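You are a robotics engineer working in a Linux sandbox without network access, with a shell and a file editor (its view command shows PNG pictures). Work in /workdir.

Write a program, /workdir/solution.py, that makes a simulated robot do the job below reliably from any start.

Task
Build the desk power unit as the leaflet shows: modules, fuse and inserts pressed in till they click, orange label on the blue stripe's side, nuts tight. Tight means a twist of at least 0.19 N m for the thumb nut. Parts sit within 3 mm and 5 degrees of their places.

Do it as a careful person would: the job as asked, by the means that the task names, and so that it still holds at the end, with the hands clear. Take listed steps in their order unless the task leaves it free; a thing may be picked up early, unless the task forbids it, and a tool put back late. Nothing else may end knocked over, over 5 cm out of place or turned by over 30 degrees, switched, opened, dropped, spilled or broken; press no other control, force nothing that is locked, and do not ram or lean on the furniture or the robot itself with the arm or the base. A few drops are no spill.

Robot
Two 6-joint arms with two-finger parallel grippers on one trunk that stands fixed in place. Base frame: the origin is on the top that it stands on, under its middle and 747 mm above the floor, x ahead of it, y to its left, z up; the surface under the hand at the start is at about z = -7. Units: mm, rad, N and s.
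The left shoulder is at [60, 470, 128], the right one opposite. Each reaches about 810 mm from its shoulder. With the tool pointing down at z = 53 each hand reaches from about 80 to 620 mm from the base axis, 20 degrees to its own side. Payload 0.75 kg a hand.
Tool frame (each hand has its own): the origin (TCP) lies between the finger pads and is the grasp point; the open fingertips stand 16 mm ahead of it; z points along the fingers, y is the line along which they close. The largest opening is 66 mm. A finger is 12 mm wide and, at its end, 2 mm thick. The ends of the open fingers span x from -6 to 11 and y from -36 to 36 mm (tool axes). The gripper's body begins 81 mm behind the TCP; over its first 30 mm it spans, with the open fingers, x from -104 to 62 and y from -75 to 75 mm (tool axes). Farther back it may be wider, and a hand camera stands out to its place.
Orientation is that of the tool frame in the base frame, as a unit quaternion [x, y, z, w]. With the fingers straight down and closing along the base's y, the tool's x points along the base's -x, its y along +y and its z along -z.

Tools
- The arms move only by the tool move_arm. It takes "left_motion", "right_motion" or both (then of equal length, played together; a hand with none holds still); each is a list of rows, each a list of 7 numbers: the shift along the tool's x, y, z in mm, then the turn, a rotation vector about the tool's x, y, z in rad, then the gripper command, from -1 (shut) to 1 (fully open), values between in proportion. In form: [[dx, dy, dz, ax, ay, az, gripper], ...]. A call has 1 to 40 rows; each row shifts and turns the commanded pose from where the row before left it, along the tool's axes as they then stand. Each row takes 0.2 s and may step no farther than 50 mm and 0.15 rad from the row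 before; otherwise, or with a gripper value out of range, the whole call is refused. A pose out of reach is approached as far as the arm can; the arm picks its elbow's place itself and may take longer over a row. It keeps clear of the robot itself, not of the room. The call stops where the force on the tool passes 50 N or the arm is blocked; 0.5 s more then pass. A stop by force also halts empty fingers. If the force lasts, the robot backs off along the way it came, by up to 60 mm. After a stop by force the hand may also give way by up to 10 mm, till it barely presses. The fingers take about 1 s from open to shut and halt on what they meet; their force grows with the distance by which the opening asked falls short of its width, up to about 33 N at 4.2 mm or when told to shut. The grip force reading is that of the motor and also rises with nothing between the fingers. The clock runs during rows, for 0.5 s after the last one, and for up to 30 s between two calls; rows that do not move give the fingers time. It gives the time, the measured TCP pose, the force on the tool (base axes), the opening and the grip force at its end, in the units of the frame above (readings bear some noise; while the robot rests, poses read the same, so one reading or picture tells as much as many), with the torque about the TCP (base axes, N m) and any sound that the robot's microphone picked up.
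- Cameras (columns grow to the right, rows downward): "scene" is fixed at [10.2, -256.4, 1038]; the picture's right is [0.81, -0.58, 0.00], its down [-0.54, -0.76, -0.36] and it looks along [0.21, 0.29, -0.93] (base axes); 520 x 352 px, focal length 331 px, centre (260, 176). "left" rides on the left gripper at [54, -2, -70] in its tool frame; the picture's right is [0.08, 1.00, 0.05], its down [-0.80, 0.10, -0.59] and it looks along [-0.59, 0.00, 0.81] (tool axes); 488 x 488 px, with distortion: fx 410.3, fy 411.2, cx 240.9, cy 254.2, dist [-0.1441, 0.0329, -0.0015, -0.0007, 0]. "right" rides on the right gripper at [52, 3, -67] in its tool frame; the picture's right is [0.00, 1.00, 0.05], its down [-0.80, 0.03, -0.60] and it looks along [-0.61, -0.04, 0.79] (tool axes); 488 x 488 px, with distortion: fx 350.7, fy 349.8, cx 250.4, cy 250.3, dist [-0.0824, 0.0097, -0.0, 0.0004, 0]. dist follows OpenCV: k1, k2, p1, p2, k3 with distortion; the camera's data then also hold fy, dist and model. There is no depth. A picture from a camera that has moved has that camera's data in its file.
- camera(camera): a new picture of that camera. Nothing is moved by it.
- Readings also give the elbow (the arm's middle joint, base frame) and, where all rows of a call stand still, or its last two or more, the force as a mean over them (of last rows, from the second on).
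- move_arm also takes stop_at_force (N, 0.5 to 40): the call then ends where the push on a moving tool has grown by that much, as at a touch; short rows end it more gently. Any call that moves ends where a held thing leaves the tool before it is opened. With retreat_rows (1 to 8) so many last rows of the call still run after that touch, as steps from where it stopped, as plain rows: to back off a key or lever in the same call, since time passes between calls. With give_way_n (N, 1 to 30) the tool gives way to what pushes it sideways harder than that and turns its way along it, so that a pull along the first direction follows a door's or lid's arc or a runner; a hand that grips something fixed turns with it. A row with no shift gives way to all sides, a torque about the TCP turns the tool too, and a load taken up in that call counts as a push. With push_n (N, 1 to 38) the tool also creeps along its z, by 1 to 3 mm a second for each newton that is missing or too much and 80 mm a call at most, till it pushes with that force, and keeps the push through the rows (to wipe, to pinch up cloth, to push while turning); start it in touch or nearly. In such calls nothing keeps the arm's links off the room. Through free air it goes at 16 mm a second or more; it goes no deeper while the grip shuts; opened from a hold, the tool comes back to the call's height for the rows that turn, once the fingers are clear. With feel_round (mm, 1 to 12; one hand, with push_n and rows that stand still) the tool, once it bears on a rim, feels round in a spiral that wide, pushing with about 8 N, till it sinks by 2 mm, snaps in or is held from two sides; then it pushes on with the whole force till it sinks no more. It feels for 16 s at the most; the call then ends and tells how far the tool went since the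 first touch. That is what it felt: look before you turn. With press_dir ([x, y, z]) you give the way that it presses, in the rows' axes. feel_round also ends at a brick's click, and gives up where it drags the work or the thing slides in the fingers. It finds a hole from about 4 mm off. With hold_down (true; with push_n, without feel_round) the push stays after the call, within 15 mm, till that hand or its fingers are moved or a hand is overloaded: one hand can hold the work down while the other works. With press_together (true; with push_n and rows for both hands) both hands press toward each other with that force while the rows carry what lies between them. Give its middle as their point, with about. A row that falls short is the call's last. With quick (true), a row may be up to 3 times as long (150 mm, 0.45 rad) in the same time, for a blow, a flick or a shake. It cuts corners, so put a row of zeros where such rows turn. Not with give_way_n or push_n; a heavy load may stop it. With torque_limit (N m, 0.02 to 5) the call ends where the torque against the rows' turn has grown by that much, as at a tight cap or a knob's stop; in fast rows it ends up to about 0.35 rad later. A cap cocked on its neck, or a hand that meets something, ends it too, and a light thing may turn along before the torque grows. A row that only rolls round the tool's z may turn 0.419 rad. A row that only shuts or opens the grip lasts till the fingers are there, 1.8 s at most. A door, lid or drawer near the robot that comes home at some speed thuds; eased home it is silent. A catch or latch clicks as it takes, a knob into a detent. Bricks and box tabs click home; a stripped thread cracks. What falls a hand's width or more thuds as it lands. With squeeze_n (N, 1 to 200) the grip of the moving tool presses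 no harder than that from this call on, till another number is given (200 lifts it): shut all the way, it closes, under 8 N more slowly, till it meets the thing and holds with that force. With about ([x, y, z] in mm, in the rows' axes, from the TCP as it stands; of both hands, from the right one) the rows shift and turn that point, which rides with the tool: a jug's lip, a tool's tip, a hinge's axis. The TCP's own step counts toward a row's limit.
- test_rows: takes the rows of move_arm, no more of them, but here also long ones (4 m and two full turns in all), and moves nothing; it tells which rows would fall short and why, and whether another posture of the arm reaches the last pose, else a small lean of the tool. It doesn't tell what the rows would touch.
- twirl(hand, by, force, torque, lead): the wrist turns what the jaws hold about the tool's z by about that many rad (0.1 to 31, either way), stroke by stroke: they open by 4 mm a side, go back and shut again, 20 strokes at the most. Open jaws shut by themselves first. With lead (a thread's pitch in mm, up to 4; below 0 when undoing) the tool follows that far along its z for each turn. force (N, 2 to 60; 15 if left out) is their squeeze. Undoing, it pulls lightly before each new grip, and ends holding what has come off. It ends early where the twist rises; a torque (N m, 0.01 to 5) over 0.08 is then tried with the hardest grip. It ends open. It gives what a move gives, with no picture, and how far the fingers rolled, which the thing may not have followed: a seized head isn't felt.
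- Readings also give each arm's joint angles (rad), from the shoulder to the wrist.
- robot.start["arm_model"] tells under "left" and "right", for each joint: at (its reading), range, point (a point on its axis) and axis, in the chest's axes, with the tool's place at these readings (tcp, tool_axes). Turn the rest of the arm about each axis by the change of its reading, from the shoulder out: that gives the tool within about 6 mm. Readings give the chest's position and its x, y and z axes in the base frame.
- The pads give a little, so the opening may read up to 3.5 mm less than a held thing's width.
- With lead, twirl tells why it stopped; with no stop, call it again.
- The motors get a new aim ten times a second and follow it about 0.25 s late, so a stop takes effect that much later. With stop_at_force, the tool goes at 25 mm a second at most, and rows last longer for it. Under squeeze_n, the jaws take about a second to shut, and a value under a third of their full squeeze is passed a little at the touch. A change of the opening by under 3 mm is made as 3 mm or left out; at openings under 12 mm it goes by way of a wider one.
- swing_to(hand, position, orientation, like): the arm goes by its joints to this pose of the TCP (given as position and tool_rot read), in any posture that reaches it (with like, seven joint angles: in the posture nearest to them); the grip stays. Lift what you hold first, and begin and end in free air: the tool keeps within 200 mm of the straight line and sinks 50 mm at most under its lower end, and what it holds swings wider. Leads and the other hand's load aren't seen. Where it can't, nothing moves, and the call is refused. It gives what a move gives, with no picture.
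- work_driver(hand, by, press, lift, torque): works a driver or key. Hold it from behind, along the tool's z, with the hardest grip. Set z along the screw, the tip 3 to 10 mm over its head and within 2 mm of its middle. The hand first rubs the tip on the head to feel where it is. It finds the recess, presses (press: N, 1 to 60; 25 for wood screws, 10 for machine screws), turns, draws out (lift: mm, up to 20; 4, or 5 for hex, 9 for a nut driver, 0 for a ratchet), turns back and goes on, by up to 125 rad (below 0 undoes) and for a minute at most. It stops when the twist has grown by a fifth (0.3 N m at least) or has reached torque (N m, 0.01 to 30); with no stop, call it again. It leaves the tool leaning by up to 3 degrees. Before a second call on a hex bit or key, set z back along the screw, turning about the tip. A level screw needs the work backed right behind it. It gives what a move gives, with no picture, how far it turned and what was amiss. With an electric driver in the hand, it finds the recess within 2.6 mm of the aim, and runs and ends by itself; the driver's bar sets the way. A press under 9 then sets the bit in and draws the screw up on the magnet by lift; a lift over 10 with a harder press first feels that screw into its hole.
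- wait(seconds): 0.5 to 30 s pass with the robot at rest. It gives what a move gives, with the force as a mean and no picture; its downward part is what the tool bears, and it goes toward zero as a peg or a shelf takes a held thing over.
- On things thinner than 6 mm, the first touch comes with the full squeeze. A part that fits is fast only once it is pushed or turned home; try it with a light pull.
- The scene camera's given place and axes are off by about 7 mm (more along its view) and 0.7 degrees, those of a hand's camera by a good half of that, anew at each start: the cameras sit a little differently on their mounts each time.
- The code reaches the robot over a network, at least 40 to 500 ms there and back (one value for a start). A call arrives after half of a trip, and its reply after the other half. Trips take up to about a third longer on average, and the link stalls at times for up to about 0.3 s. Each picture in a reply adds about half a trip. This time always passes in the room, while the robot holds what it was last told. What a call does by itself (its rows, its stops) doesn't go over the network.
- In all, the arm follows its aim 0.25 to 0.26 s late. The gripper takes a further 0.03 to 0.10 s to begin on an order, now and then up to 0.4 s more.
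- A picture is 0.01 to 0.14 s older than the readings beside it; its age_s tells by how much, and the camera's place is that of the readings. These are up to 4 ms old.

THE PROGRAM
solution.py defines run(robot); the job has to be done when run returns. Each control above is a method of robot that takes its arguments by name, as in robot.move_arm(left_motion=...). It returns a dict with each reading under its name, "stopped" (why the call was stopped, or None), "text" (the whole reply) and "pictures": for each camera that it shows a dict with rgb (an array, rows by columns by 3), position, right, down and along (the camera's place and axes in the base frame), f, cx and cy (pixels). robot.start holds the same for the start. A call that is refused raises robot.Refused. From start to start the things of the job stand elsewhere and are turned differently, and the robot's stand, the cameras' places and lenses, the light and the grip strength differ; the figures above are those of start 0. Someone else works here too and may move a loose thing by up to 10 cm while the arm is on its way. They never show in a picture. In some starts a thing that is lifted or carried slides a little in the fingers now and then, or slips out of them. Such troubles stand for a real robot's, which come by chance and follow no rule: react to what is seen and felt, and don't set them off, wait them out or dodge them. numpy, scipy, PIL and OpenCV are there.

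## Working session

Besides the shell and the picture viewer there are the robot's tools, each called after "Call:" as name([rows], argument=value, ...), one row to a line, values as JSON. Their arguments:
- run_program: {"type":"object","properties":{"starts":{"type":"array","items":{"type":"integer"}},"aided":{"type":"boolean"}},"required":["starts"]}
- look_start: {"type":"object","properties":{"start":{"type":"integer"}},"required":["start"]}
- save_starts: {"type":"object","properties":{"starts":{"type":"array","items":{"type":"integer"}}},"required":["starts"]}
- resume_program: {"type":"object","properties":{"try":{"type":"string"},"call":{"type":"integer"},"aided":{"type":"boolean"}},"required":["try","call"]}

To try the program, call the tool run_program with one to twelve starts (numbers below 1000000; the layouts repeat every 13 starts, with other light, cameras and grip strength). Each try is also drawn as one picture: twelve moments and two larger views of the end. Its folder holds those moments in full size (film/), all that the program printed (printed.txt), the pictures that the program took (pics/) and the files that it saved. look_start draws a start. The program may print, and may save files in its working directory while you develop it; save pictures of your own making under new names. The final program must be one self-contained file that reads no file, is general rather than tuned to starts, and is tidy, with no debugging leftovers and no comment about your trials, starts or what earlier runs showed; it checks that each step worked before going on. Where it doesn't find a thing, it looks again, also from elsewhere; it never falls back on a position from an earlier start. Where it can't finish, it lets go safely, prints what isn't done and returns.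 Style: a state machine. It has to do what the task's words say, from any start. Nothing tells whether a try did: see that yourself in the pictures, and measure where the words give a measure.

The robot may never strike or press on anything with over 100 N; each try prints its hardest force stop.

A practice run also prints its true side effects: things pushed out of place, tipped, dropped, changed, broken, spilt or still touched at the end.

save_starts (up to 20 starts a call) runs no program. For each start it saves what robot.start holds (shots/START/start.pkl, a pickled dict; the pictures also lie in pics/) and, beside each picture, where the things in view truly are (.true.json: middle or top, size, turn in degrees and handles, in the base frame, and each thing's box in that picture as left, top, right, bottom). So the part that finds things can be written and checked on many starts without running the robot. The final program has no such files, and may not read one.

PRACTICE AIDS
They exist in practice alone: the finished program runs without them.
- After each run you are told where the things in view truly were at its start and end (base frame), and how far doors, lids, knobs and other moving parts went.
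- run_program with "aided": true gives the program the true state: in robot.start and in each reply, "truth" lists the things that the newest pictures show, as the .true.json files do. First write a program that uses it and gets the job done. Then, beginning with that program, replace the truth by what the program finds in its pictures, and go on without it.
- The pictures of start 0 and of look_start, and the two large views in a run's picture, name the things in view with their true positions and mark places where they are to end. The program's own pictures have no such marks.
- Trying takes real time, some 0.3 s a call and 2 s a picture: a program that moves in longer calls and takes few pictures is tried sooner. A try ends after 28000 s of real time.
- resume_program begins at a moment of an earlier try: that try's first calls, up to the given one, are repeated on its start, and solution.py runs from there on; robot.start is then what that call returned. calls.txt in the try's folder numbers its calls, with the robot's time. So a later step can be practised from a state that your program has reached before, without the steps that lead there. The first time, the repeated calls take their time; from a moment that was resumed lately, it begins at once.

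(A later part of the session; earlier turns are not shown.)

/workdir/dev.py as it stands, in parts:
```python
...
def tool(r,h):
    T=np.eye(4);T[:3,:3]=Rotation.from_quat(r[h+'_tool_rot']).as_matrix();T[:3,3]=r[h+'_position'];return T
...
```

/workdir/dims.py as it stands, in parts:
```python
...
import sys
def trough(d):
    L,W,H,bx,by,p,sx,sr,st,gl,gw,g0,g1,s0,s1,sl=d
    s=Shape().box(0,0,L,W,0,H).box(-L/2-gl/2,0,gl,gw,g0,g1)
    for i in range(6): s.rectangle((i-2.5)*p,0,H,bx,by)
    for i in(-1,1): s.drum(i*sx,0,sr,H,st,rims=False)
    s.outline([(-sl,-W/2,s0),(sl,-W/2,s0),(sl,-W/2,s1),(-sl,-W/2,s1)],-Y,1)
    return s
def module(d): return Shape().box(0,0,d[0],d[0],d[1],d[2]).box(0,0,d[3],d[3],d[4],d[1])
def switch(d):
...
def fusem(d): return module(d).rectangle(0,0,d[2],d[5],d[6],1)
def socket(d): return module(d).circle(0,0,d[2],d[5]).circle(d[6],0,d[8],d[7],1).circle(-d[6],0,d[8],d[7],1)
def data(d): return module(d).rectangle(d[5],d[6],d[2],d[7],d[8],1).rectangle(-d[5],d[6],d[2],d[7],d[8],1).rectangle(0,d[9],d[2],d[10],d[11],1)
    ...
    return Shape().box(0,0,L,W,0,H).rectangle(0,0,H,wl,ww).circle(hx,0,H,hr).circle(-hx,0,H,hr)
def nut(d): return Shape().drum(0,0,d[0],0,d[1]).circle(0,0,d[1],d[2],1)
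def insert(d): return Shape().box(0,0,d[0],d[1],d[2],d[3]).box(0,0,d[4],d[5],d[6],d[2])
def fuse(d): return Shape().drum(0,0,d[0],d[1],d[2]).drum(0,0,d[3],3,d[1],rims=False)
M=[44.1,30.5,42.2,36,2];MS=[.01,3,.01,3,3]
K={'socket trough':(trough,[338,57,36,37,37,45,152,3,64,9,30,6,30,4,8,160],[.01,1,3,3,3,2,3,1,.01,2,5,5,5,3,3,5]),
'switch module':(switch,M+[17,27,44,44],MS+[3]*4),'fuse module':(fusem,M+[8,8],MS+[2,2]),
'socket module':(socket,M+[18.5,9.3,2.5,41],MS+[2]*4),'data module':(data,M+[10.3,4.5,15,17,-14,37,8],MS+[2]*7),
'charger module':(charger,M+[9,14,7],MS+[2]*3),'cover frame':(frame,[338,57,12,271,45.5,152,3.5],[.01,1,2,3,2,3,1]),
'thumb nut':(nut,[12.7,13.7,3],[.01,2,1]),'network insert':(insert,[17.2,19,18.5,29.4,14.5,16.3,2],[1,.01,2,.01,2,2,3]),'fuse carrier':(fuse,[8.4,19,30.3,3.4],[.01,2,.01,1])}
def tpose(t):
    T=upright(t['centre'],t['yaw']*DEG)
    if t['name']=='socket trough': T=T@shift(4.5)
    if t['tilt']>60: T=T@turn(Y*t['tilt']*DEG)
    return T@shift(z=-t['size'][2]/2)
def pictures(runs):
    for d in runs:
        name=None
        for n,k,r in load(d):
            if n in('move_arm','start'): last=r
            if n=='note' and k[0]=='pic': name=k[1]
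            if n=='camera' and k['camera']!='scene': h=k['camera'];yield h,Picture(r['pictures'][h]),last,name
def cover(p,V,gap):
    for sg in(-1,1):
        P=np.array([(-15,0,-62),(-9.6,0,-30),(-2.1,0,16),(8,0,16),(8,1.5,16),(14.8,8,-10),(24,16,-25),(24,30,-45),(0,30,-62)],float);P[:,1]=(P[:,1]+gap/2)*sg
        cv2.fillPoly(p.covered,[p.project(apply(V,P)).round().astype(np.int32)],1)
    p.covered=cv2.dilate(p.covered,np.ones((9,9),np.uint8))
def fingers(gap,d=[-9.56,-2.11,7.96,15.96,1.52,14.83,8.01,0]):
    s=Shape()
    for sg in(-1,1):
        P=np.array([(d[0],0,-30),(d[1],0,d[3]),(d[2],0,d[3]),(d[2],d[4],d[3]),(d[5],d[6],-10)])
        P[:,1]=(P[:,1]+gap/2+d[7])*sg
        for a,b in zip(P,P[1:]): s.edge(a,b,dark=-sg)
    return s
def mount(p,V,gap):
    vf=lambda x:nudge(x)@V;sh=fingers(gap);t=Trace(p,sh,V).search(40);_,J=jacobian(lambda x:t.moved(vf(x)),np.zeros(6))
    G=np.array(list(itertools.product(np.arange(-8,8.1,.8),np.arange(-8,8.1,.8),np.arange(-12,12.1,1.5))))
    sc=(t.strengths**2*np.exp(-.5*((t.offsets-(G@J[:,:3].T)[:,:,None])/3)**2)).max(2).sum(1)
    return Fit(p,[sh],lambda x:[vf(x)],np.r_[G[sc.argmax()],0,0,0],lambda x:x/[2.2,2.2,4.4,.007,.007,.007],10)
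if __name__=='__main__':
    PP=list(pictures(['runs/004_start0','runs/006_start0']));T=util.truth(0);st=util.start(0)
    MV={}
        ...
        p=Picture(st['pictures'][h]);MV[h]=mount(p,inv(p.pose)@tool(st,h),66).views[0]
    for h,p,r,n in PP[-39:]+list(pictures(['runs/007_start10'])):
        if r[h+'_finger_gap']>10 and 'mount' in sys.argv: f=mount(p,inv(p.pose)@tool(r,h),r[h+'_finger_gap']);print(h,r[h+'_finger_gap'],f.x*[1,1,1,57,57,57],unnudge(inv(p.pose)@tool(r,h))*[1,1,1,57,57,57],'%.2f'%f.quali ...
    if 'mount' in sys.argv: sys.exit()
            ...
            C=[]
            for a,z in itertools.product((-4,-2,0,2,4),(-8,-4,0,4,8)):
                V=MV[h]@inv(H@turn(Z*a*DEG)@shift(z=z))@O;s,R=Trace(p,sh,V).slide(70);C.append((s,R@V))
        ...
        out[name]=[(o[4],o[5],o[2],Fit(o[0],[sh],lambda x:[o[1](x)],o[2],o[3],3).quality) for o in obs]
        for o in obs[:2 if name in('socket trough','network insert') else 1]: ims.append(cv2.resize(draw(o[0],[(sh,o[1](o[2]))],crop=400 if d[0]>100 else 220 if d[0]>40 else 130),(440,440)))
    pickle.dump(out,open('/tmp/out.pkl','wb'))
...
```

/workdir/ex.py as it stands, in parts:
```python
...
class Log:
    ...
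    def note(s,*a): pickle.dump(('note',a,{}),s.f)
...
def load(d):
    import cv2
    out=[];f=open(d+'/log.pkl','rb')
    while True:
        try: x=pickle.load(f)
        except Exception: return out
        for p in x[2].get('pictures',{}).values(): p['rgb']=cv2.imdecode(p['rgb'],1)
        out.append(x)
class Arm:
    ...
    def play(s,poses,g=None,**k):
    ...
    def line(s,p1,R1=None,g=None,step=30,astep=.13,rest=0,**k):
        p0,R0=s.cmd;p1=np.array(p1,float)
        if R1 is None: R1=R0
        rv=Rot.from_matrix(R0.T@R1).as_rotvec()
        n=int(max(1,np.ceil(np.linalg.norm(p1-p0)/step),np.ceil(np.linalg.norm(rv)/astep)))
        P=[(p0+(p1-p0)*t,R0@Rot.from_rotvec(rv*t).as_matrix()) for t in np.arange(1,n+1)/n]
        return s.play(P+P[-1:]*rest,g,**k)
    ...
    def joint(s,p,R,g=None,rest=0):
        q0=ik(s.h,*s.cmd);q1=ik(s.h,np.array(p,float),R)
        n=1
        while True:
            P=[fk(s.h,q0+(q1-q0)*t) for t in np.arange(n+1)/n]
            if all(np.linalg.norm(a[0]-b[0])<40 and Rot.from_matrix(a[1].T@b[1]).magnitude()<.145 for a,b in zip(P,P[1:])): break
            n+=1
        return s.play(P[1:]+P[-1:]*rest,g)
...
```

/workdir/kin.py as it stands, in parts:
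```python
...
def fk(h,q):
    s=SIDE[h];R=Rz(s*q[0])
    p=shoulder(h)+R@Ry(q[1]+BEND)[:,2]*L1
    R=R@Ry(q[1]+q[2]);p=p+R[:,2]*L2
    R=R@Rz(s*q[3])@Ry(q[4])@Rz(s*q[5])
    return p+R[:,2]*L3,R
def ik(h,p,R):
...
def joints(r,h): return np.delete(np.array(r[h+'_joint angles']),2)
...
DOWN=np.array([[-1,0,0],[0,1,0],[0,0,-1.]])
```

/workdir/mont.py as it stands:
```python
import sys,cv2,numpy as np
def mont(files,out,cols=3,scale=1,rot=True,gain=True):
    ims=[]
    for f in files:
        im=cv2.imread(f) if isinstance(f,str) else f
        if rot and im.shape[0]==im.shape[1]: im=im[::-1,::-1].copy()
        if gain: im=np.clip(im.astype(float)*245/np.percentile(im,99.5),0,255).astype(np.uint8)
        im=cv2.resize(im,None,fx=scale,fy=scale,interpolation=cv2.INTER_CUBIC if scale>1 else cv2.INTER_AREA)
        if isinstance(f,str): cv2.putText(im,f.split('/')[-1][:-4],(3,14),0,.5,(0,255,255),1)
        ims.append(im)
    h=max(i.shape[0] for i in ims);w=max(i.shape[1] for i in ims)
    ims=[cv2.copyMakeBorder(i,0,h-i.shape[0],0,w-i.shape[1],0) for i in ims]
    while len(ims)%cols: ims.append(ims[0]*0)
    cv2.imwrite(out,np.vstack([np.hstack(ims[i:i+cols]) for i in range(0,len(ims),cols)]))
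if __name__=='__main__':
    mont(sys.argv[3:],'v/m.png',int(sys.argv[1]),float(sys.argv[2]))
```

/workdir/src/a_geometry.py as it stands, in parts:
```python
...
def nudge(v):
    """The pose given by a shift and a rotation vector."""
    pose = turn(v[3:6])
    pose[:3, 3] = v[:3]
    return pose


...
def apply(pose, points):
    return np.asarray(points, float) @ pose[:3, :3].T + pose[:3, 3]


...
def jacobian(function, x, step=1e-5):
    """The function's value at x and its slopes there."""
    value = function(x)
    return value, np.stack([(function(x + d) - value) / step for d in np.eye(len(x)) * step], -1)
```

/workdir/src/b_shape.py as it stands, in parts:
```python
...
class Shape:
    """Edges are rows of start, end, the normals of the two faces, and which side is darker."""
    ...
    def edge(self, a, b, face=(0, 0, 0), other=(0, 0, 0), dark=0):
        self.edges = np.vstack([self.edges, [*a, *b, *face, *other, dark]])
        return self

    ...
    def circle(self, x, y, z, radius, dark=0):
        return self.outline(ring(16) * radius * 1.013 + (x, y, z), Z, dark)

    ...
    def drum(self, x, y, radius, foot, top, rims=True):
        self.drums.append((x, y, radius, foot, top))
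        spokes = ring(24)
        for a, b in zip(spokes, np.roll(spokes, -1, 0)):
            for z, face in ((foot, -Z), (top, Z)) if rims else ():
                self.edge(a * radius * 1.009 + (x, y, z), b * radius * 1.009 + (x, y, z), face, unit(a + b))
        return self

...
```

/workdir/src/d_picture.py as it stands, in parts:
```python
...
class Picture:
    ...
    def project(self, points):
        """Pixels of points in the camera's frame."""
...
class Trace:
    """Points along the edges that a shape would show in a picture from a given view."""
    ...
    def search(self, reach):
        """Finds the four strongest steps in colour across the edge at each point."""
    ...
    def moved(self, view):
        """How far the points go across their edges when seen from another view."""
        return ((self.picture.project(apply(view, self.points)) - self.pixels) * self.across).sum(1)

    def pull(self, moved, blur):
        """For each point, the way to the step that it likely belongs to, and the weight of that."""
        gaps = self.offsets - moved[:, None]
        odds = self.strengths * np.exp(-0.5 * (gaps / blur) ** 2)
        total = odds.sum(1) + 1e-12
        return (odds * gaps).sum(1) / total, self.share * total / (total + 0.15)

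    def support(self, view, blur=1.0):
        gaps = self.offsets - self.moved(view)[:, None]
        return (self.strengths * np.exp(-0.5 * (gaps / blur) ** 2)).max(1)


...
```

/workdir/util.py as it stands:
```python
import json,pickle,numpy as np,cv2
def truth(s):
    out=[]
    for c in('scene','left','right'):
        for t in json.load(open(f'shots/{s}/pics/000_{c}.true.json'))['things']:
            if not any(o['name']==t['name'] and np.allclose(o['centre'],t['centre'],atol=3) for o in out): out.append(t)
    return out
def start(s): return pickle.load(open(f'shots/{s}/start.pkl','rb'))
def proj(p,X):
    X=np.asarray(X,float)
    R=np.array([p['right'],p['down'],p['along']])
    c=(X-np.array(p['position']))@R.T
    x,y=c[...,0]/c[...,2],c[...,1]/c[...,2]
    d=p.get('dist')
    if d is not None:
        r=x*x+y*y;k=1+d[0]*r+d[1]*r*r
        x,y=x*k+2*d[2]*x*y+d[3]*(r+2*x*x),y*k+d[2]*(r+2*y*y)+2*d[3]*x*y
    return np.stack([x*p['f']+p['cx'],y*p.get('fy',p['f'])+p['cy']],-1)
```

View /workdir/v/m.png

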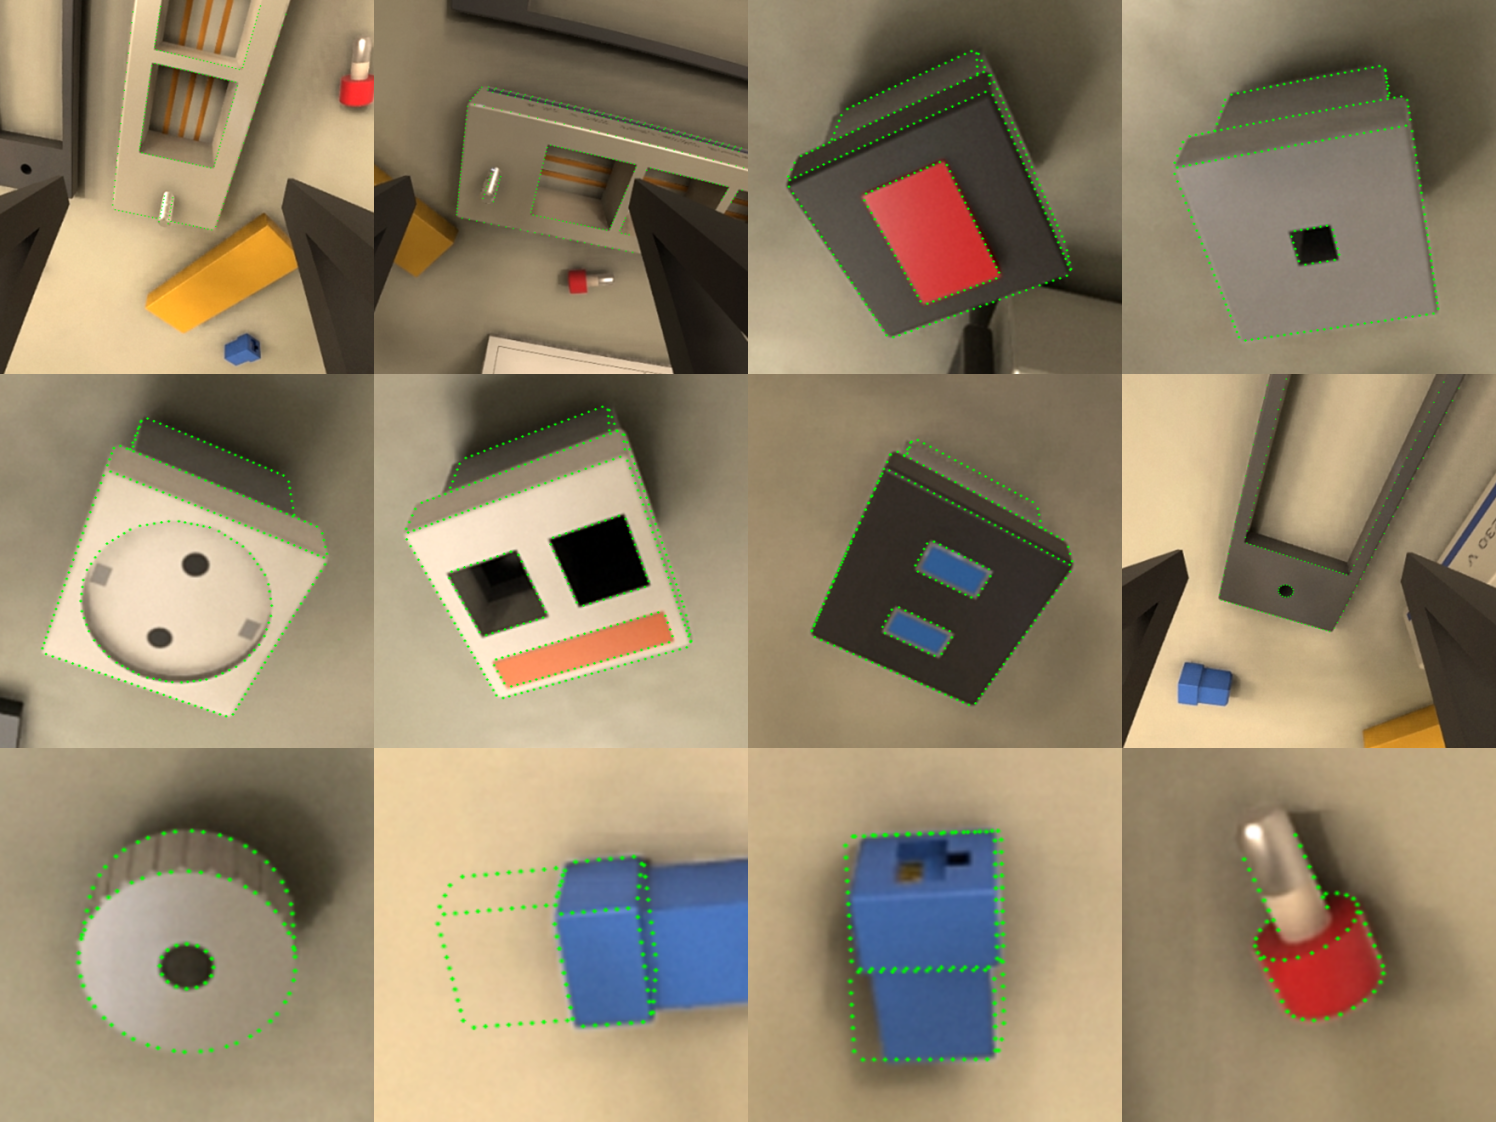

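```bash
cd /workdir; cat > /tmp/f.py <<'E'
import sys; sys.path.insert(0,'/workdir')
from dims import *
from scipy.optimize import least_squares
def mk(d,gap):
    s=Shape()
    for sg in(-1,1):
        P=np.array([(d[0],d[8],-30),(d[1],0,d[3]),(d[2],0,d[3]),(d[2],d[4],d[3]),(d[5],d[6],-10)])
        P[:,1]=(P[:,1]+gap/2+d[7])*sg;P[:,0]+=sg*d[9];P[:,2]+=sg*d[10]
        for a,b in zip(P,P[1:]): s.edge(a,b,dark=-sg)
    return s
sig=np.array([2.2,2.2,4.4,.007,.007,.007])
cams=[]
for i in range(40):
    st=util.start(i)
    for h in('left','right'):
        p=Picture(st['pictures'][h]);V=inv(p.pose)@tool(st,h);g=st[h+'_finger_gap']
        c=[V,mount(p,V,g).x,[(p,g)]]
        if i in(0,10):
            for hh,p,r,n in pictures(['runs/006_start0' if i==0 else 'runs/007_start10']):
                if hh==h and 10<r[h+'_finger_gap']<50: c[2].append((p,r[h+'_finger_gap']))
        cams.append(c)
d=np.array([-16,-2.11,7.96,15.96,1.52,14.83,8.01,0,4,0,0])
for it,blur in enumerate([8,8,6,5,4,3,3,2,2,1.5,1,1,1,.8,.8]):
    H=np.eye(len(d))*.01;g=np.zeros(len(d));Q=[];q=[]
    for c in cams:
        V,x,P=c;A=np.diag(1/sig**2);a=-x/sig**2;B=np.zeros((6,len(d)))
        for p,gap in P:
            v=nudge(x)@V;t=Trace(p,mk(d,gap),v).search(int(max(3,blur*2.5)))
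            def mv(s):
                e=s.edges[t.index];return ((p.project(apply(v,e[:,:3]+(e[:,3:6]-e[:,:3])*t.part[:,None]))-t.pixels)*t.across).sum(1)
            Jd=np.stack([mv(mk(d+e,gap))/1e-3 for e in np.eye(len(d))*1e-3],1)
            m,Jx=jacobian(lambda y:t.moved(nudge(y)@V),x);r,w=t.pull(m,blur)
            A+=Jx.T@(w[:,None]*Jx);B+=Jx.T@(w[:,None]*Jd);a+=Jx.T@(w*r);H+=Jd.T@(w[:,None]*Jd);g+=Jd.T@(w*r)
            if len(P)>1:q.append(t.support(v).mean())
        H-=B.T@np.linalg.solve(A,B);g-=B.T@np.linalg.solve(A,a);Q.append((c,A,B,a))
    s=np.linalg.solve(H,g);d+=s
    for c,A,B,a in Q:c[1]=c[1]+np.linalg.solve(A,a-B@s)
print(d,np.sqrt(np.diag(inv(H))),np.array(q))
X_=np.array([c[1] for c in cams]);X_[:,3:]/=DEG;print(X_.mean(0),X_.std(0),abs(X_).max(0))
E
python3 /tmp/f.py
```

```text
[-18.47  -1.94   8.06  15.64   1.62  13.14  13.03  -0.1    4.61   0.03  -0.04] [0.46 0.36 0.36 0.44 0.07 0.32 0.3  0.04 0.08 0.05 0.09] [0.96 0.96 0.93 0.98 0.98 0.95 0.98 0.8  0.95 0.93 0.95 0.95]
[-0.56  0.01 -0.09  0.01 -0.   -0.02] [1.98 2.32 4.44 0.19 0.29 0.24] [ 6.19  6.06 12.34  0.56  0.98  0.68]
```

```bash
cd /workdir; python3 - <<'E'
s=open('dims.py').read()
s=s.replace("d=[-9.56,-2.11,7.96,15.96,1.52,14.83,8.01,0]","d=[-18.47,-1.94,8.06,15.64,1.62,13.14,13.03,-.1]").replace("(d[0],0,-30)","(d[0],4.61,-30)")
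s=s.replace("[(-15,0,-62),(-9.6,0,-30),(-2.1,0,16),(8,0,16),(8,1.5,16),(14.8,8,-10),(24,16,-25),(24,30,-45),(0,30,-62)]","[(-30,7.8,-62),(-18.5,4.6,-30),(-2,0,15.7),(8,0,15.7),(8,1.6,15.7),(13.1,13,-10),(17,22,-26),(24,45,-40),(0,45,-62)]")
s=s.replace("box(0,0,d[3],d[3],d[4],d[1])","box(0,0,d[3],d[4],1,d[1])").replace("M=[44.1,30.5,42.2,36,2]","M=[44.1,30,42.2,39,35]")
s=s.replace("[338,57,36,37,37,45,152,3,64,9,30,6,30,4,8,160]","[338,56.5,36.5,40.2,36.2,45.3,153,3,64,8.5,31,7.5,29,4.2,9.5,165]")
s=s.replace("for a,z in itertools.product((-4,-2,0,2,4),(-8,-4,0,4,8))","for a,z in itertools.product((-6,-4,-2,0,2,4,6),(-12,-8,-4,0,4,8))")
s=s.replace("[17.2,19,18.5,29.4,14.5,16.3,2],[1,.01,2,.01,2,2,3]","[16.8,18.6,17.6,29.4,14.2,15.7,1.5],[1,1,2,.01,2,2,3]")
s=s.replace("drum(0,0,d[0],0,d[1]).circle(0,0,d[1],d[2],1)","drum(0,0,d[0],d[1],13.7).circle(0,0,13.7,d[2],1)").replace("[12.7,13.7,3],[.01,2,1]","[12,4.5,3],[1,2,1]")
s=s.replace(".circle(d[6],0,d[8],d[7],1).circle(-d[6],0,d[8],d[7],1)",".circle(d[6],0,d[8],d[7],1).circle(-d[6],0,d[8],d[7],1).nobox()").replace("def trough","def nobox(s): s.boxes[0][1][2]-=4;return s\nShape.nobox=nobox\ndef trough",1)
s=s.replace("18.5,9.3,2.5,41]","18.9,9.3,2.5,40]").replace("[17,27,44,44]","[18,27.4,46.4,44]")
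s=s.replace("for o in obs[:2 if name in('socket trough','network insert') else 1]:","for o in obs[:{'network insert':6,'fuse module':2}.get(name,0)]:")
open('dims.py','w').write(s)
E
python3 dims.py | awk 'NR%5!=2 && NR%5!=3 && NR%5!=0 || /q 0/ && NR%5==0 {print}' | sed 's/+-.*q/q/' | paste - - -; python3 -c "
from dev import *
o=pickle.load(open('/tmp/out.pkl','rb'))
for h,r,x,q in o['socket trough']:
    H=tool(r,h)[:3,:3]
    print(h[0],np.degrees(np.delete(r[h+'_joint angles'],2)).round().astype(int),'base dp',(H@x[:3]).round(1),'rot',(H@x[3:]/DEG).round(1),'tool',x[:3].round(1),(x[3:]/DEG).round(1),'%.2f'%q)
"
```

```text
socket trough 30	dims [338.    56.45  36.46  40.18  36.21  45.29 152.79   2.14  64.     8.59  30.78   7.64  28.95   4.16   9.53 165.52] 	  q 0.84
switch module 4	dims [44.1  30.71 42.2  39.65 35.95 17.89 27.59 46.68 44.14] 	  q 0.82
fuse module 4	dims [44.1  29.17 42.2  39.92 35.82  8.29  8.29] 	  q 0.63
socket module 8	dims [44.1  29.61 42.2  39.56 35.93 18.89  9.44  2.57 40.36] 	  q 0.83
data module 4	dims [ 44.1   29.18  42.2   40.07  35.66  10.68   3.19  14.76  16.41 -15.66  37.63   8.02] 	  q 0.83
charger module 4	dims [44.1  29.01 42.2  39.24 35.89  8.97 15.25  7.83] 	  q 0.84
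cover frame 27	dims [338.    56.36  11.78 272.74  45.83 153.52   3.33] 	  q 0.82
thumb nut 8	dims [12.82  4.14  3.2 ] 	  q 0.77
network insert 8	dims [17.72 17.46 18.1  29.4  12.67 17.96  1.69] 	  q 0.55
fuse carrier 4	dims [ 8.4  18.52 30.3   4.07] 	  q 0.83
r [ 47  19  87   0  73 127] base dp [ 2.3 -2.5 -3.3] rot [-1.3  2.   0.6] tool [-2.9  1.8  3.2] [ 2.2 -0.9 -0.6] 0.77
r [47 16 94  0 71 36] base dp [ 0.1 -3.9 -3.2] rot [-0.6  1.   0.4] tool [ 0.6 -3.8  3.2] [ 0.4  1.1 -0.4] 0.84
r [ 43  16  93   0  71 -58] base dp [ 0.7 -4.  -3.4] rot [-0.8  1.4  0.4] tool [4.1 0.1 3.4] [-1.5  0.5 -0.4] 0.85
r [  44   21   85    0   73 -147] base dp [ 1.3 -3.6 -3.1] rot [-0.8  1.1  0.5] tool [0.6 3.8 3. ] [-0.6 -1.2 -0.4] 0.85
r [53 21 75  0 83 53] base dp [ 0.3 -3.7 -2.6] rot [-1.   1.2  0.6] tool [-0.3 -3.7  2.6] [ 1.   1.2 -0.6] 0.79
r [58 37 49  0 94 58] base dp [ 1.2 -4.3 -3.2] rot [-0.9  1.2  0.8] tool [-1.2 -4.3  3.2] [ 0.9  1.2 -0.8] 0.81
r [ 50  37  33  13 120  56] base dp [ 4.9 -3.5 -0.4] rot [-0.8  2.4  1.1] tool [-4.9 -3.5 -0.9] [ 1.1  2.3 -0.8] 0.74
r [ 64  14 104 -22  56  75] base dp [ 2.3 -5.3 -4.8] rot [-1.4  0.5 -0.3] tool [-0.5 -5.2  5.3] [ 1.4  0.5 -0.2] 0.84
r [43 32 66 14 96 43] base dp [ 2.3 -2.7 -0.8] rot [-0.6  2.6  1. ] tool [-2.5 -2.7 -0. ] [ 0.9  2.6 -0.7] 0.88
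r [ 47  19  87   0  75 -43] base dp [ 1.  -4.7 -3.3] rot [-0.6  1.3  0.5] tool [ 4.7 -1.1  3.3] [-1.3  0.6 -0.5] 0.88
r [ 51  24  62   0  94 -39] base dp [ 0.9 -4.8 -2.7] rot [-0.9  1.2  0.7] tool [ 4.8 -0.9  2.6] [-1.2  0.9 -0.7] 0.89
r [  51   24   71    0   85 -129] base dp [ 2.7 -4.2 -3.1] rot [-0.9  1.5  0.7] tool [2.7 4.2 3.1] [-0.9 -1.5 -0.7] 0.89
r [ 51  24  71   0  85 141] base dp [-2.1 -2.6 -3.8] rot [-1.  -0.5  0.7] tool [-2.7 -2.1  3.8] [-0.5 -1.  -0.7] 0.82
r [43 24 73 20 84 85] base dp [-0.4 -2.2 -1.8] rot [-0.4  0.8  1. ] tool [-1.8 -1.9  1.2] [ 1.1  0.3 -0.7] 0.85
r [57 18 82  0 81 12] base dp [ 0.7 -4.9 -2.7] rot [-1.   1.2  0.5] tool [ 2.9 -3.9  2.8] [-0.2  1.5 -0.5] 0.85
r [60 18 94  0 69 60] base dp [ 0.7 -3.9 -3.7] rot [-1.2  0.8  0.3] tool [-0.7 -3.9  3.8] [ 1.2  0.8 -0.3] 0.81
r [ 57  11 105   0  64 -33] base dp [ 1.9 -5.2 -3.7] rot [-0.9  1.3  0.5] tool [ 5.2 -1.9  3.8] [-1.3  0.9 -0.5] 0.89
l [53 23 74  0 83 53] base dp [-0.8  5.7 -4.3] rot [0.3 2.4 1.3] tool [0.7 5.7 4.4] [-0.3  2.4 -1.2] 0.86
l [58 37 49  0 94 58] base dp [ 0.2  6.3 -4.8] rot [0.3 2.3 0.8] tool [-0.1  6.4  4.7] [-0.3  2.3 -0.8] 0.86
l [ 51  37  31  13 121  57] base dp [ 6.3  5.1 -0.4] rot [ 0.3  3.7 -0.3] tool [-6.2  5.1 -1.2] [-0.4  3.7  0.3] 0.73
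l [ 64  13 105 -22  56  75] base dp [ 1.  10.3 -7.7] rot [1.1 1.6 2.6] tool [ 1.6 10.2  7.7] [-1.9  1.6 -2.1] 0.86
l [43 32 66 14 96 43] base dp [ 1.3  4.5 -0.6] rot [-0.4  3.3  1.2] tool [-1.4  4.5  0.1] [ 0.7  3.3 -1. ] 0.74
l [ 47  19  86   0  76 -43] base dp [-1.3  6.  -4.3] rot [-0.1  2.3  1.5] tool [ 6.  -1.2  4.4] [ 2.3 -0.1 -1.5] 0.85
l [ 51  23  62   0  94 -39] base dp [-1.2  6.3 -4.9] rot [-0.   2.3  0.7] tool [ 6.3 -1.2  4.9] [ 2.3 -0.  -0.7] 0.88
l [  51   24   70    0   85 -129] base dp [ 1.2  5.1 -3.5] rot [0.6 2.8 1.1] tool [ 1.2 -5.1  3.5] [ 0.6 -2.8 -1.1] 0.89
l [ 51  24  71   0  85 141] base dp [ 2.1  4.7 -3.8] rot [0.2 3.4 1.1] tool [-4.7 -2.1  3.8] [-3.4 -0.2 -1.1] 0.86
l [43 24 73 20 84 85] base dp [ 1.6  4.3 -0.6] rot [-0.7  3.   0.8] tool [-4.1  1.9 -0.9] [-1.3  2.6 -1.3] 0.86
l [57 18 82  0 81 12] base dp [ 0.2  6.9 -4.9] rot [0.2 2.9 1.2] tool [4.7 5.  5. ] [ 1.9  2.2 -1.2] 0.87
l [60 18 94  0 69 60] base dp [-1.   6.7 -5.3] rot [0.7 2.  2. ] tool [1.  6.6 5.4] [-0.6  2.  -2. ] 0.86
l [ 57  11 105   0  64 -33] base dp [ 0.7 -0.9 -1.6] rot [2.5 3.7 2.9] tool [-0.9  0.7  1.6] [ 3.7  2.5 -2.9] 0.76
```

View /workdir/v/m.png

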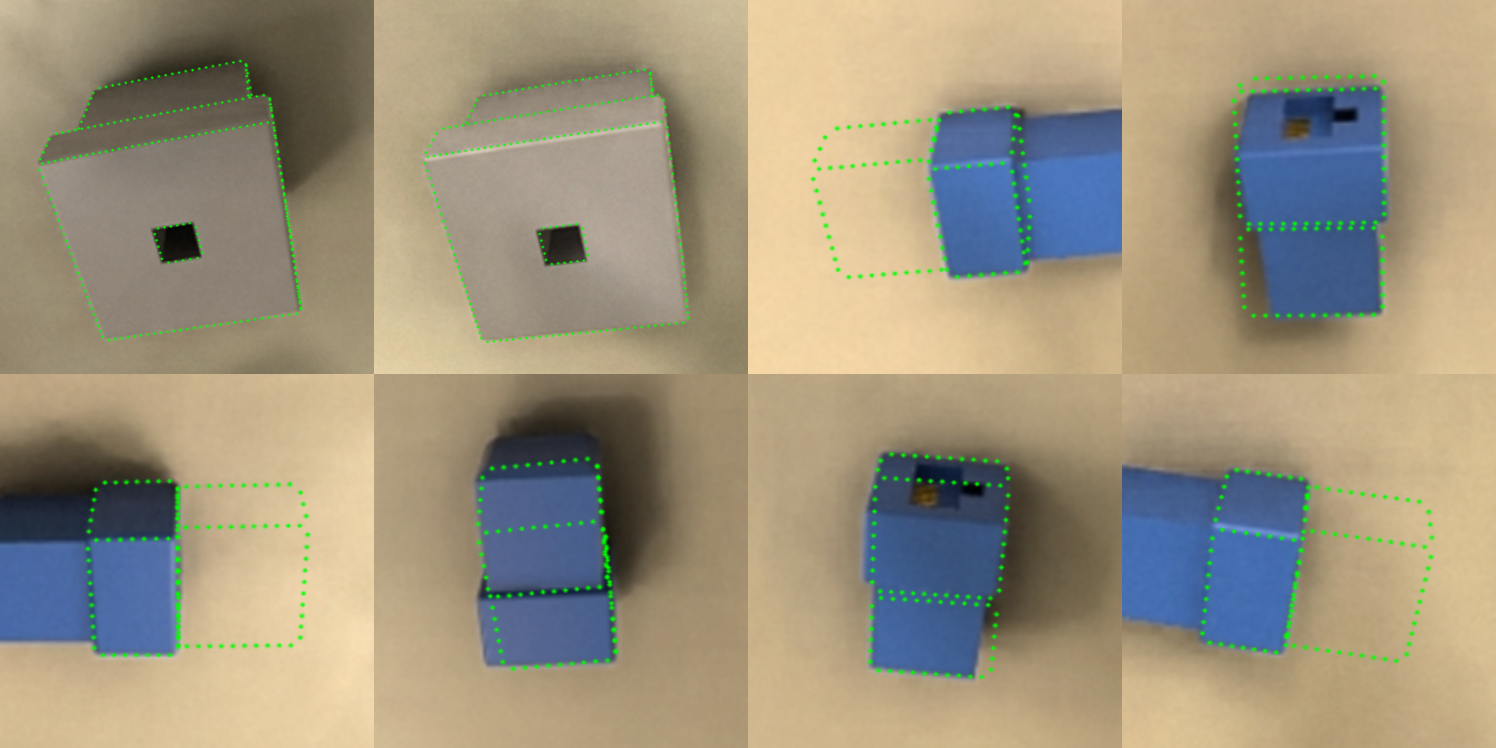

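```bash
cd /workdir; sed -i "s/T=T@turn(Y\*t\['tilt'\]\*DEG)/T=T@turn(Y*t['tilt']*DEG*(-1 if t['name'][0]=='n' else 1))/" dims.py; python3 dims.py | grep -A4 '^network' | tail -2; python3 - <<'E'
import cv2
from mont import mont
a=cv2.imread('runs/006_start0/pics/007_right.png')[::-1,::-1][345:405,265:325]
b=cv2.imread('runs/006_start0/pics/009_right.png')[::-1,::-1][335:395,402:462]
c=cv2.imread('runs/006_start0/pics/011_right.png')[::-1,::-1][212:272,228:288]
m=cv2.imread('v/m.png')
mont([cv2.resize(x,(374,374),interpolation=cv2.INTER_CUBIC) for x in(a,b,c)]+[m[:374,1122:]],'v/m.png',4,1,rot=False)
E
cat > solution.py <<'E'
import sys; sys.path.insert(0,'/workdir')
from ex import *
def run(robot):
    t0=time.time()
    robot=Log(robot)
    A={h:Arm(robot,h) for h in('left','right')}
    A['left'].joint([300,470,250],DOWN)
    a=A['right'];a.joint([360,-60,140],DOWN,rest=3)
    q0=ik('right',*a.cmd)
    robot.note('go')
    seq=list(np.arange(0,2.01,.2))+[2,2]+list(np.arange(1.8,-1.21,-.2))+[-1.2,-1.2]+list(np.arange(-1.1,1.01,.1))+[-2,-2,-2,2,2,2,-1,-1,1,1,-5,-5,-5,0,0,0]
    for d in seq:
        a.play([fk('right',q0+np.radians(d)*np.array([1,1,-1,1,1,1]))])
    for i in range(3):
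        robot.wait(seconds=3);a.play([a.cmd])
    print(time.time()-t0, time.strftime('%X'))
E
```

```text
dims [16.93 18.43 18.11 29.4  14.03 15.93  1.25] 
  +- [0.39 0.38 0.24 0.01 0.34 0.33 0.57] q 0.83
```

Call:
run_program(starts=[0,1,2])

```text
start 0: the program crashed; ended at 49 s after 59 calls; force stops 0; side effects: none; picture: runs/009_start0/film.png
truly, at the start (base frame, mm): socket trough middle [366.0, -21.0, 25.0], turned -91.0 degrees; cover frame middle [276.0, -41.0, -1.0], turned -90.0 degrees; switch module middle [433.0, 171.0, 16.0], turned -51.0 degrees; fuse module middle [340.0, 400.0, 15.0], turned 49.0 degrees; socket module middle [239.0, 330.0, 15.0], turned 171.0 degrees; socket module middle [141.0, -7.0, 15.0], turned 27.0 degrees; data module middle [155.0, 222.0, 15.0], turned -85.0 degrees; charger module middle [95.0, -87.0, 15.0], turned -168.0 degrees; fuse carrier middle [443.0, -106.0, 2.0], turned -71.0 degrees; network insert middle [250.0, -279.0, 2.0], turned 4.0 degrees; network insert middle [454.0, -342.0, 2.0], turned -122.0 degrees; thumb nut middle [532.0, 267.0, 0.0], turned -74.0 degrees; thumb nut middle [73.0, -252.0, 0.0], turned -60.0 degrees; parts holder middle [412.0, -261.0, 1.0], turned -124.0 degrees; leaflet middle [616.0, 27.0, 121.0], turned -90.0 degrees
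truly, at the end (base frame, mm): socket trough middle [366.0, -21.0, 25.0], turned -91.0 degrees; cover frame middle [276.0, -41.0, -1.0], turned -90.0 degrees; switch module middle [433.0, 171.0, 16.0], turned -51.0 degrees; fuse module middle [340.0, 400.0, 15.0], turned 49.0 degrees; socket module middle [239.0, 330.0, 15.0], turned 171.0 degrees; socket module middle [141.0, -7.0, 15.0], turned 27.0 degrees; data module middle [155.0, 222.0, 15.0], turned -85.0 degrees; charger module middle [95.0, -87.0, 15.0], turned -168.0 degrees; fuse carrier middle [443.0, -106.0, 2.0], turned -71.0 degrees; network insert middle [454.0, -342.0, 2.0], turned -122.0 degrees; thumb nut middle [532.0, 267.0, 0.0], turned -74.0 degrees; thumb nut middle [73.0, -252.0, 0.0], turned -60.0 degrees; parts holder middle [412.0, -261.0, 1.0], turned -124.0 degrees; leaflet middle [616.0, 27.0, 121.0], turned -90.0 degrees; two-way radio middle [599.0, 486.0, 79.0], turned -41.0 degrees
Traceback (most recent call last):
  File "solution.py", line 13, in run
    a.play([fk('right',q0+np.radians(d)*np.array([1,1,-1,1,1,1]))])
    ~~~~~~^^^^^^^^^^^^^^^^^^^^^^^^^^^^^^^^^^^^^^^^^^^^^^^^^^^^^^^^^
  File "/workdir/ex.py", line 32, in play
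    s.r=s.robot.move_arm(**{s.h+'_motion':rows[i:i+40]},**k)
        ~~~~~~~~~~~~~~~~^^^^^^^^^^^^^^^^^^^^^^^^^^^^^^^^^^^^
  File "/workdir/ex.py", line 13, in f
    r=getattr(s.r,n)(**k);s.put(n,k,r);return r
Refused: row 1 steps farther than a row can; nothing moved

start 1: the program crashed; ended at 49 s after 59 calls; force stops 0; side effects: none; picture: runs/009_start1/film.png
truly, at the start (base frame, mm): socket trough middle [427.0, 7.0, 28.0], turned -99.0 degrees; cover frame middle [216.0, 0.0, 1.0], turned -119.0 degrees; switch module middle [465.0, -270.0, 19.0], turned 165.0 degrees; fuse module middle [441.0, 230.0, 17.0], turned -78.0 degrees; socket module middle [267.0, -435.0, 17.0], turned -131.0 degrees; socket module middle [300.0, 440.0, 17.0], turned -33.0 degrees; data module middle [343.0, 343.0, 17.0], turned 153.0 degrees; charger module middle [323.0, 272.0, 17.0], turned -155.0 degrees; fuse carrier middle [76.0, 247.0, 4.0], turned 6.0 degrees; network insert middle [177.0, -227.0, 4.0], turned -117.0 degrees; network insert middle [186.0, -355.0, 4.0], turned -103.0 degrees; thumb nut middle [148.0, -331.0, 2.0], turned -19.0 degrees; thumb nut middle [585.0, -292.0, 2.0], turned -132.0 degrees; parts holder middle [387.0, -292.0, 3.0], turned -88.0 degrees; leaflet middle [596.0, -23.0, 118.0], turned -97.0 degrees
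truly, at the end (base frame, mm): socket trough middle [427.0, 7.0, 28.0], turned -99.0 degrees; cover frame middle [216.0, 0.0, 1.0], turned -119.0 degrees; switch module middle [465.0, -270.0, 19.0], turned 165.0 degrees; fuse module middle [441.0, 230.0, 17.0], turned -78.0 degrees; socket module middle [267.0, -435.0, 17.0], turned -131.0 degrees; socket module middle [300.0, 440.0, 17.0], turned -33.0 degrees; data module middle [343.0, 343.0, 17.0], turned 153.0 degrees; charger module middle [323.0, 272.0, 17.0], turned -155.0 degrees; network insert middle [177.0, -227.0, 4.0], turned -117.0 degrees; network insert middle [186.0, -355.0, 4.0], turned -103.0 degrees; thumb nut middle [148.0, -331.0, 2.0], turned -19.0 degrees; leaflet middle [596.0, -23.0, 118.0], turned -97.0 degrees; parts holder middle [387.0, -292.0, 3.0], turned -88.0 degrees
Traceback (most recent call last):
  File "solution.py", line 13, in run
    a.play([fk('right',q0+np.radians(d)*np.array([1,1,-1,1,1,1]))])
    ~~~~~~^^^^^^^^^^^^^^^^^^^^^^^^^^^^^^^^^^^^^^^^^^^^^^^^^^^^^^^^^
  File "/workdir/ex.py", line 32, in play
    s.r=s.robot.move_arm(**{s.h+'_motion':rows[i:i+40]},**k)
        ~~~~~~~~~~~~~~~~^^^^^^^^^^^^^^^^^^^^^^^^^^^^^^^^^^^^
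  File "/workdir/ex.py", line 13, in f
    r=getattr(s.r,n)(**k);s.put(n,k,r);return r
Refused: row 1 steps farther than a row can; nothing moved

start 2: the program crashed; ended at 55 s after 59 calls; force stops 0; side effects: none; picture: runs/009_start2/film.png
truly, at the start (base frame, mm): socket trough middle [371.0, -12.0, 32.0], turned -98.0 degrees; cover frame middle [266.0, -129.0, 4.0], turned -96.0 degrees; switch module middle [351.0, 347.0, 22.0], turned 29.0 degrees; fuse module middle [342.0, -515.0, 20.0], turned 67.0 degrees; socket module middle [310.0, 258.0, 20.0], turned -93.0 degrees; socket module middle [464.0, 58.0, 20.0], turned 133.0 degrees; data module middle [121.0, 108.0, 20.0], turned 161.0 degrees; charger module middle [579.0, -255.0, 20.0], turned -129.0 degrees; fuse carrier middle [473.0, -67.0, 7.0], turned -62.0 degrees; network insert middle [187.0, 22.0, 7.0], turned 0.0 degrees; network insert middle [164.0, -212.0, 7.0], turned -138.0 degrees; thumb nut middle [245.0, 387.0, 5.0], turned 100.0 degrees; thumb nut middle [505.0, -197.0, 5.0], turned 169.0 degrees; parts holder middle [366.0, -372.0, 6.0], turned -146.0 degrees; leaflet middle [632.0, 33.0, 125.0], turned -96.0 degrees
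truly, at the end (base frame, mm): socket trough middle [371.0, -12.0, 32.0], turned -98.0 degrees; cover frame middle [266.0, -129.0, 4.0], turned -96.0 degrees; switch module middle [351.0, 347.0, 22.0], turned 29.0 degrees; fuse module middle [342.0, -515.0, 20.0], turned 67.0 degrees; socket module middle [310.0, 258.0, 20.0], turned -93.0 degrees; socket module middle [464.0, 58.0, 20.0], turned 133.0 degrees; data module middle [121.0, 108.0, 20.0], turned 161.0 degrees; charger module middle [579.0, -255.0, 20.0], turned -129.0 degrees; fuse carrier middle [473.0, -67.0, 7.0], turned -62.0 degrees; network insert middle [187.0, 22.0, 7.0], turned 0.0 degrees; network insert middle [164.0, -212.0, 7.0], turned -138.0 degrees; thumb nut middle [245.0, 387.0, 5.0], turned 100.0 degrees; thumb nut middle [505.0, -197.0, 5.0], turned 169.0 degrees; leaflet middle [632.0, 33.0, 125.0], turned -96.0 degrees; parts holder middle [366.0, -372.0, 6.0], turned -146.0 degrees; number zero tile middle [378.0, 851.0, 38.0], turned -95.0 degrees
Traceback (most recent call last):
  File "solution.py", line 13, in run
    a.play([fk('right',q0+np.radians(d)*np.array([1,1,-1,1,1,1]))])
    ~~~~~~^^^^^^^^^^^^^^^^^^^^^^^^^^^^^^^^^^^^^^^^^^^^^^^^^^^^^^^^^
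  File "/workdir/ex.py", line 32, in play
    s.r=s.robot.move_arm(**{s.h+'_motion':rows[i:i+40]},**k)
        ~~~~~~~~~~~~~~~~^^^^^^^^^^^^^^^^^^^^^^^^^^^^^^^^^^^^
  File "/workdir/ex.py", line 13, in f
    r=getattr(s.r,n)(**k);s.put(n,k,r);return r
Refused: row 1 steps farther than a row can; nothing moved
```

View /workdir/v/m.png

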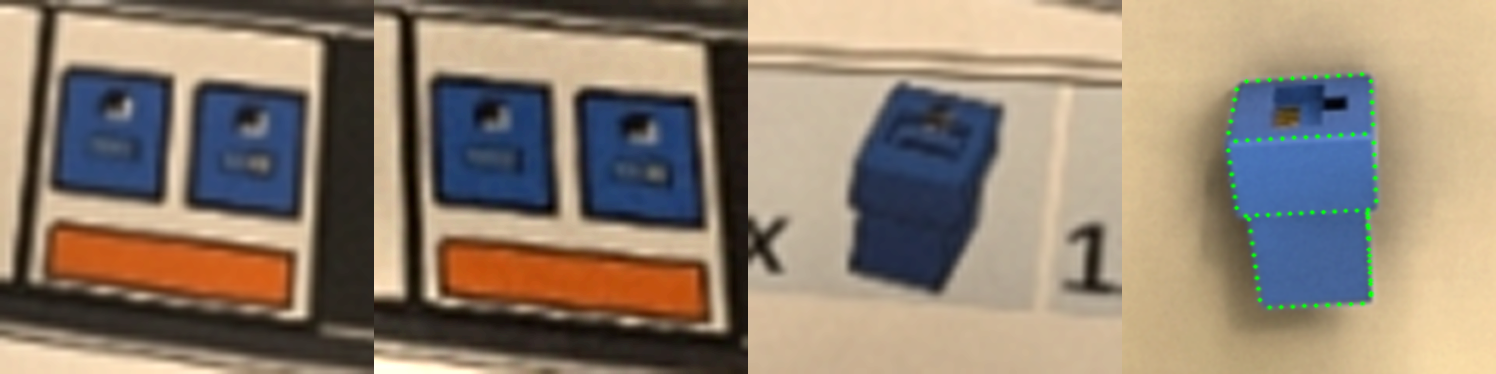

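```bash
cd /workdir; ls -l --time-style=full-iso runs/009_start*/solution.py runs/009_start*/log.pkl | awk '{print $7,$9}'; cat >> dev.py <<'E'
def plot(series,w=500,h=330,title=''):
    im=np.full((h,w,3),255,np.uint8);A=np.vstack([np.c_[x,y] for x,y in series]);lo,hi=A.min(0),A.max(0);hi=np.maximum(hi,lo+1e-6)
    f=lambda P:np.c_[35+(P[:,0]-lo[0])/(hi[0]-lo[0])*(w-45),h-20-(P[:,1]-lo[1])/(hi[1]-lo[1])*(h-35)].astype(np.int32)
    for t in np.linspace(0,1,5):
        v=lo+(hi-lo)*t;u=f(v[None])[0];cv2.line(im,(35,u[1]),(w,u[1]),(220,)*3);cv2.putText(im,'%.2f'%v[1],(0,u[1]),0,.35,0);cv2.putText(im,'%.1f'%v[0],(u[0]-15,h-5),0,.35,0)
    for i,(x,y) in enumerate(series):
        c=[(200,0,0),(0,0,220),(0,150,0),(200,0,200),(0,140,200),(0,0,0)][i%6];P=f(np.c_[x,y]);cv2.polylines(im,[P],False,c,1,cv2.LINE_AA)
        for u in P: cv2.circle(im,tuple(u),2,c,-1)
    cv2.putText(im,title,(40,12),0,.45,0);return im
E
cat > /tmp/g.py <<'E'
import sys; sys.path.insert(0,'/workdir')
from dev import *
import kin
S=[]
for s in range(3):
    go=0;D=[]
    for n,k,r in load(f'runs/009_start{s}'):
        if n=='move_arm':last=r
        if n=='note' and k[0]=='go':go=1
        if n=='note' and k[0]=='cmd' and go: D.append([kin.ik('right',k[2],k[3]),kin.joints(last,'right')])
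    D=np.degrees(D);D-=D[0,0].copy();S.append(D)
mont([plot([(D[:,0,j],D[:,1,j]-D[:,0,j]) for D in S],title=f'J{j+1} read-cmd vs cmd') for j in range(6)],'v/m.png',3,1,rot=False,gain=False)
E
python3 /tmp/g.py
```

```text
21:58:30.839968343 runs/009_start0/log.pkl
21:58:02.995442007 runs/009_start0/solution.py
21:58:28.567968247 runs/009_start1/log.pkl
21:58:00.207763473 runs/009_start1/solution.py
21:58:34.355968491 runs/009_start2/log.pkl
21:58:03.084271240 runs/009_start2/solution.py
```

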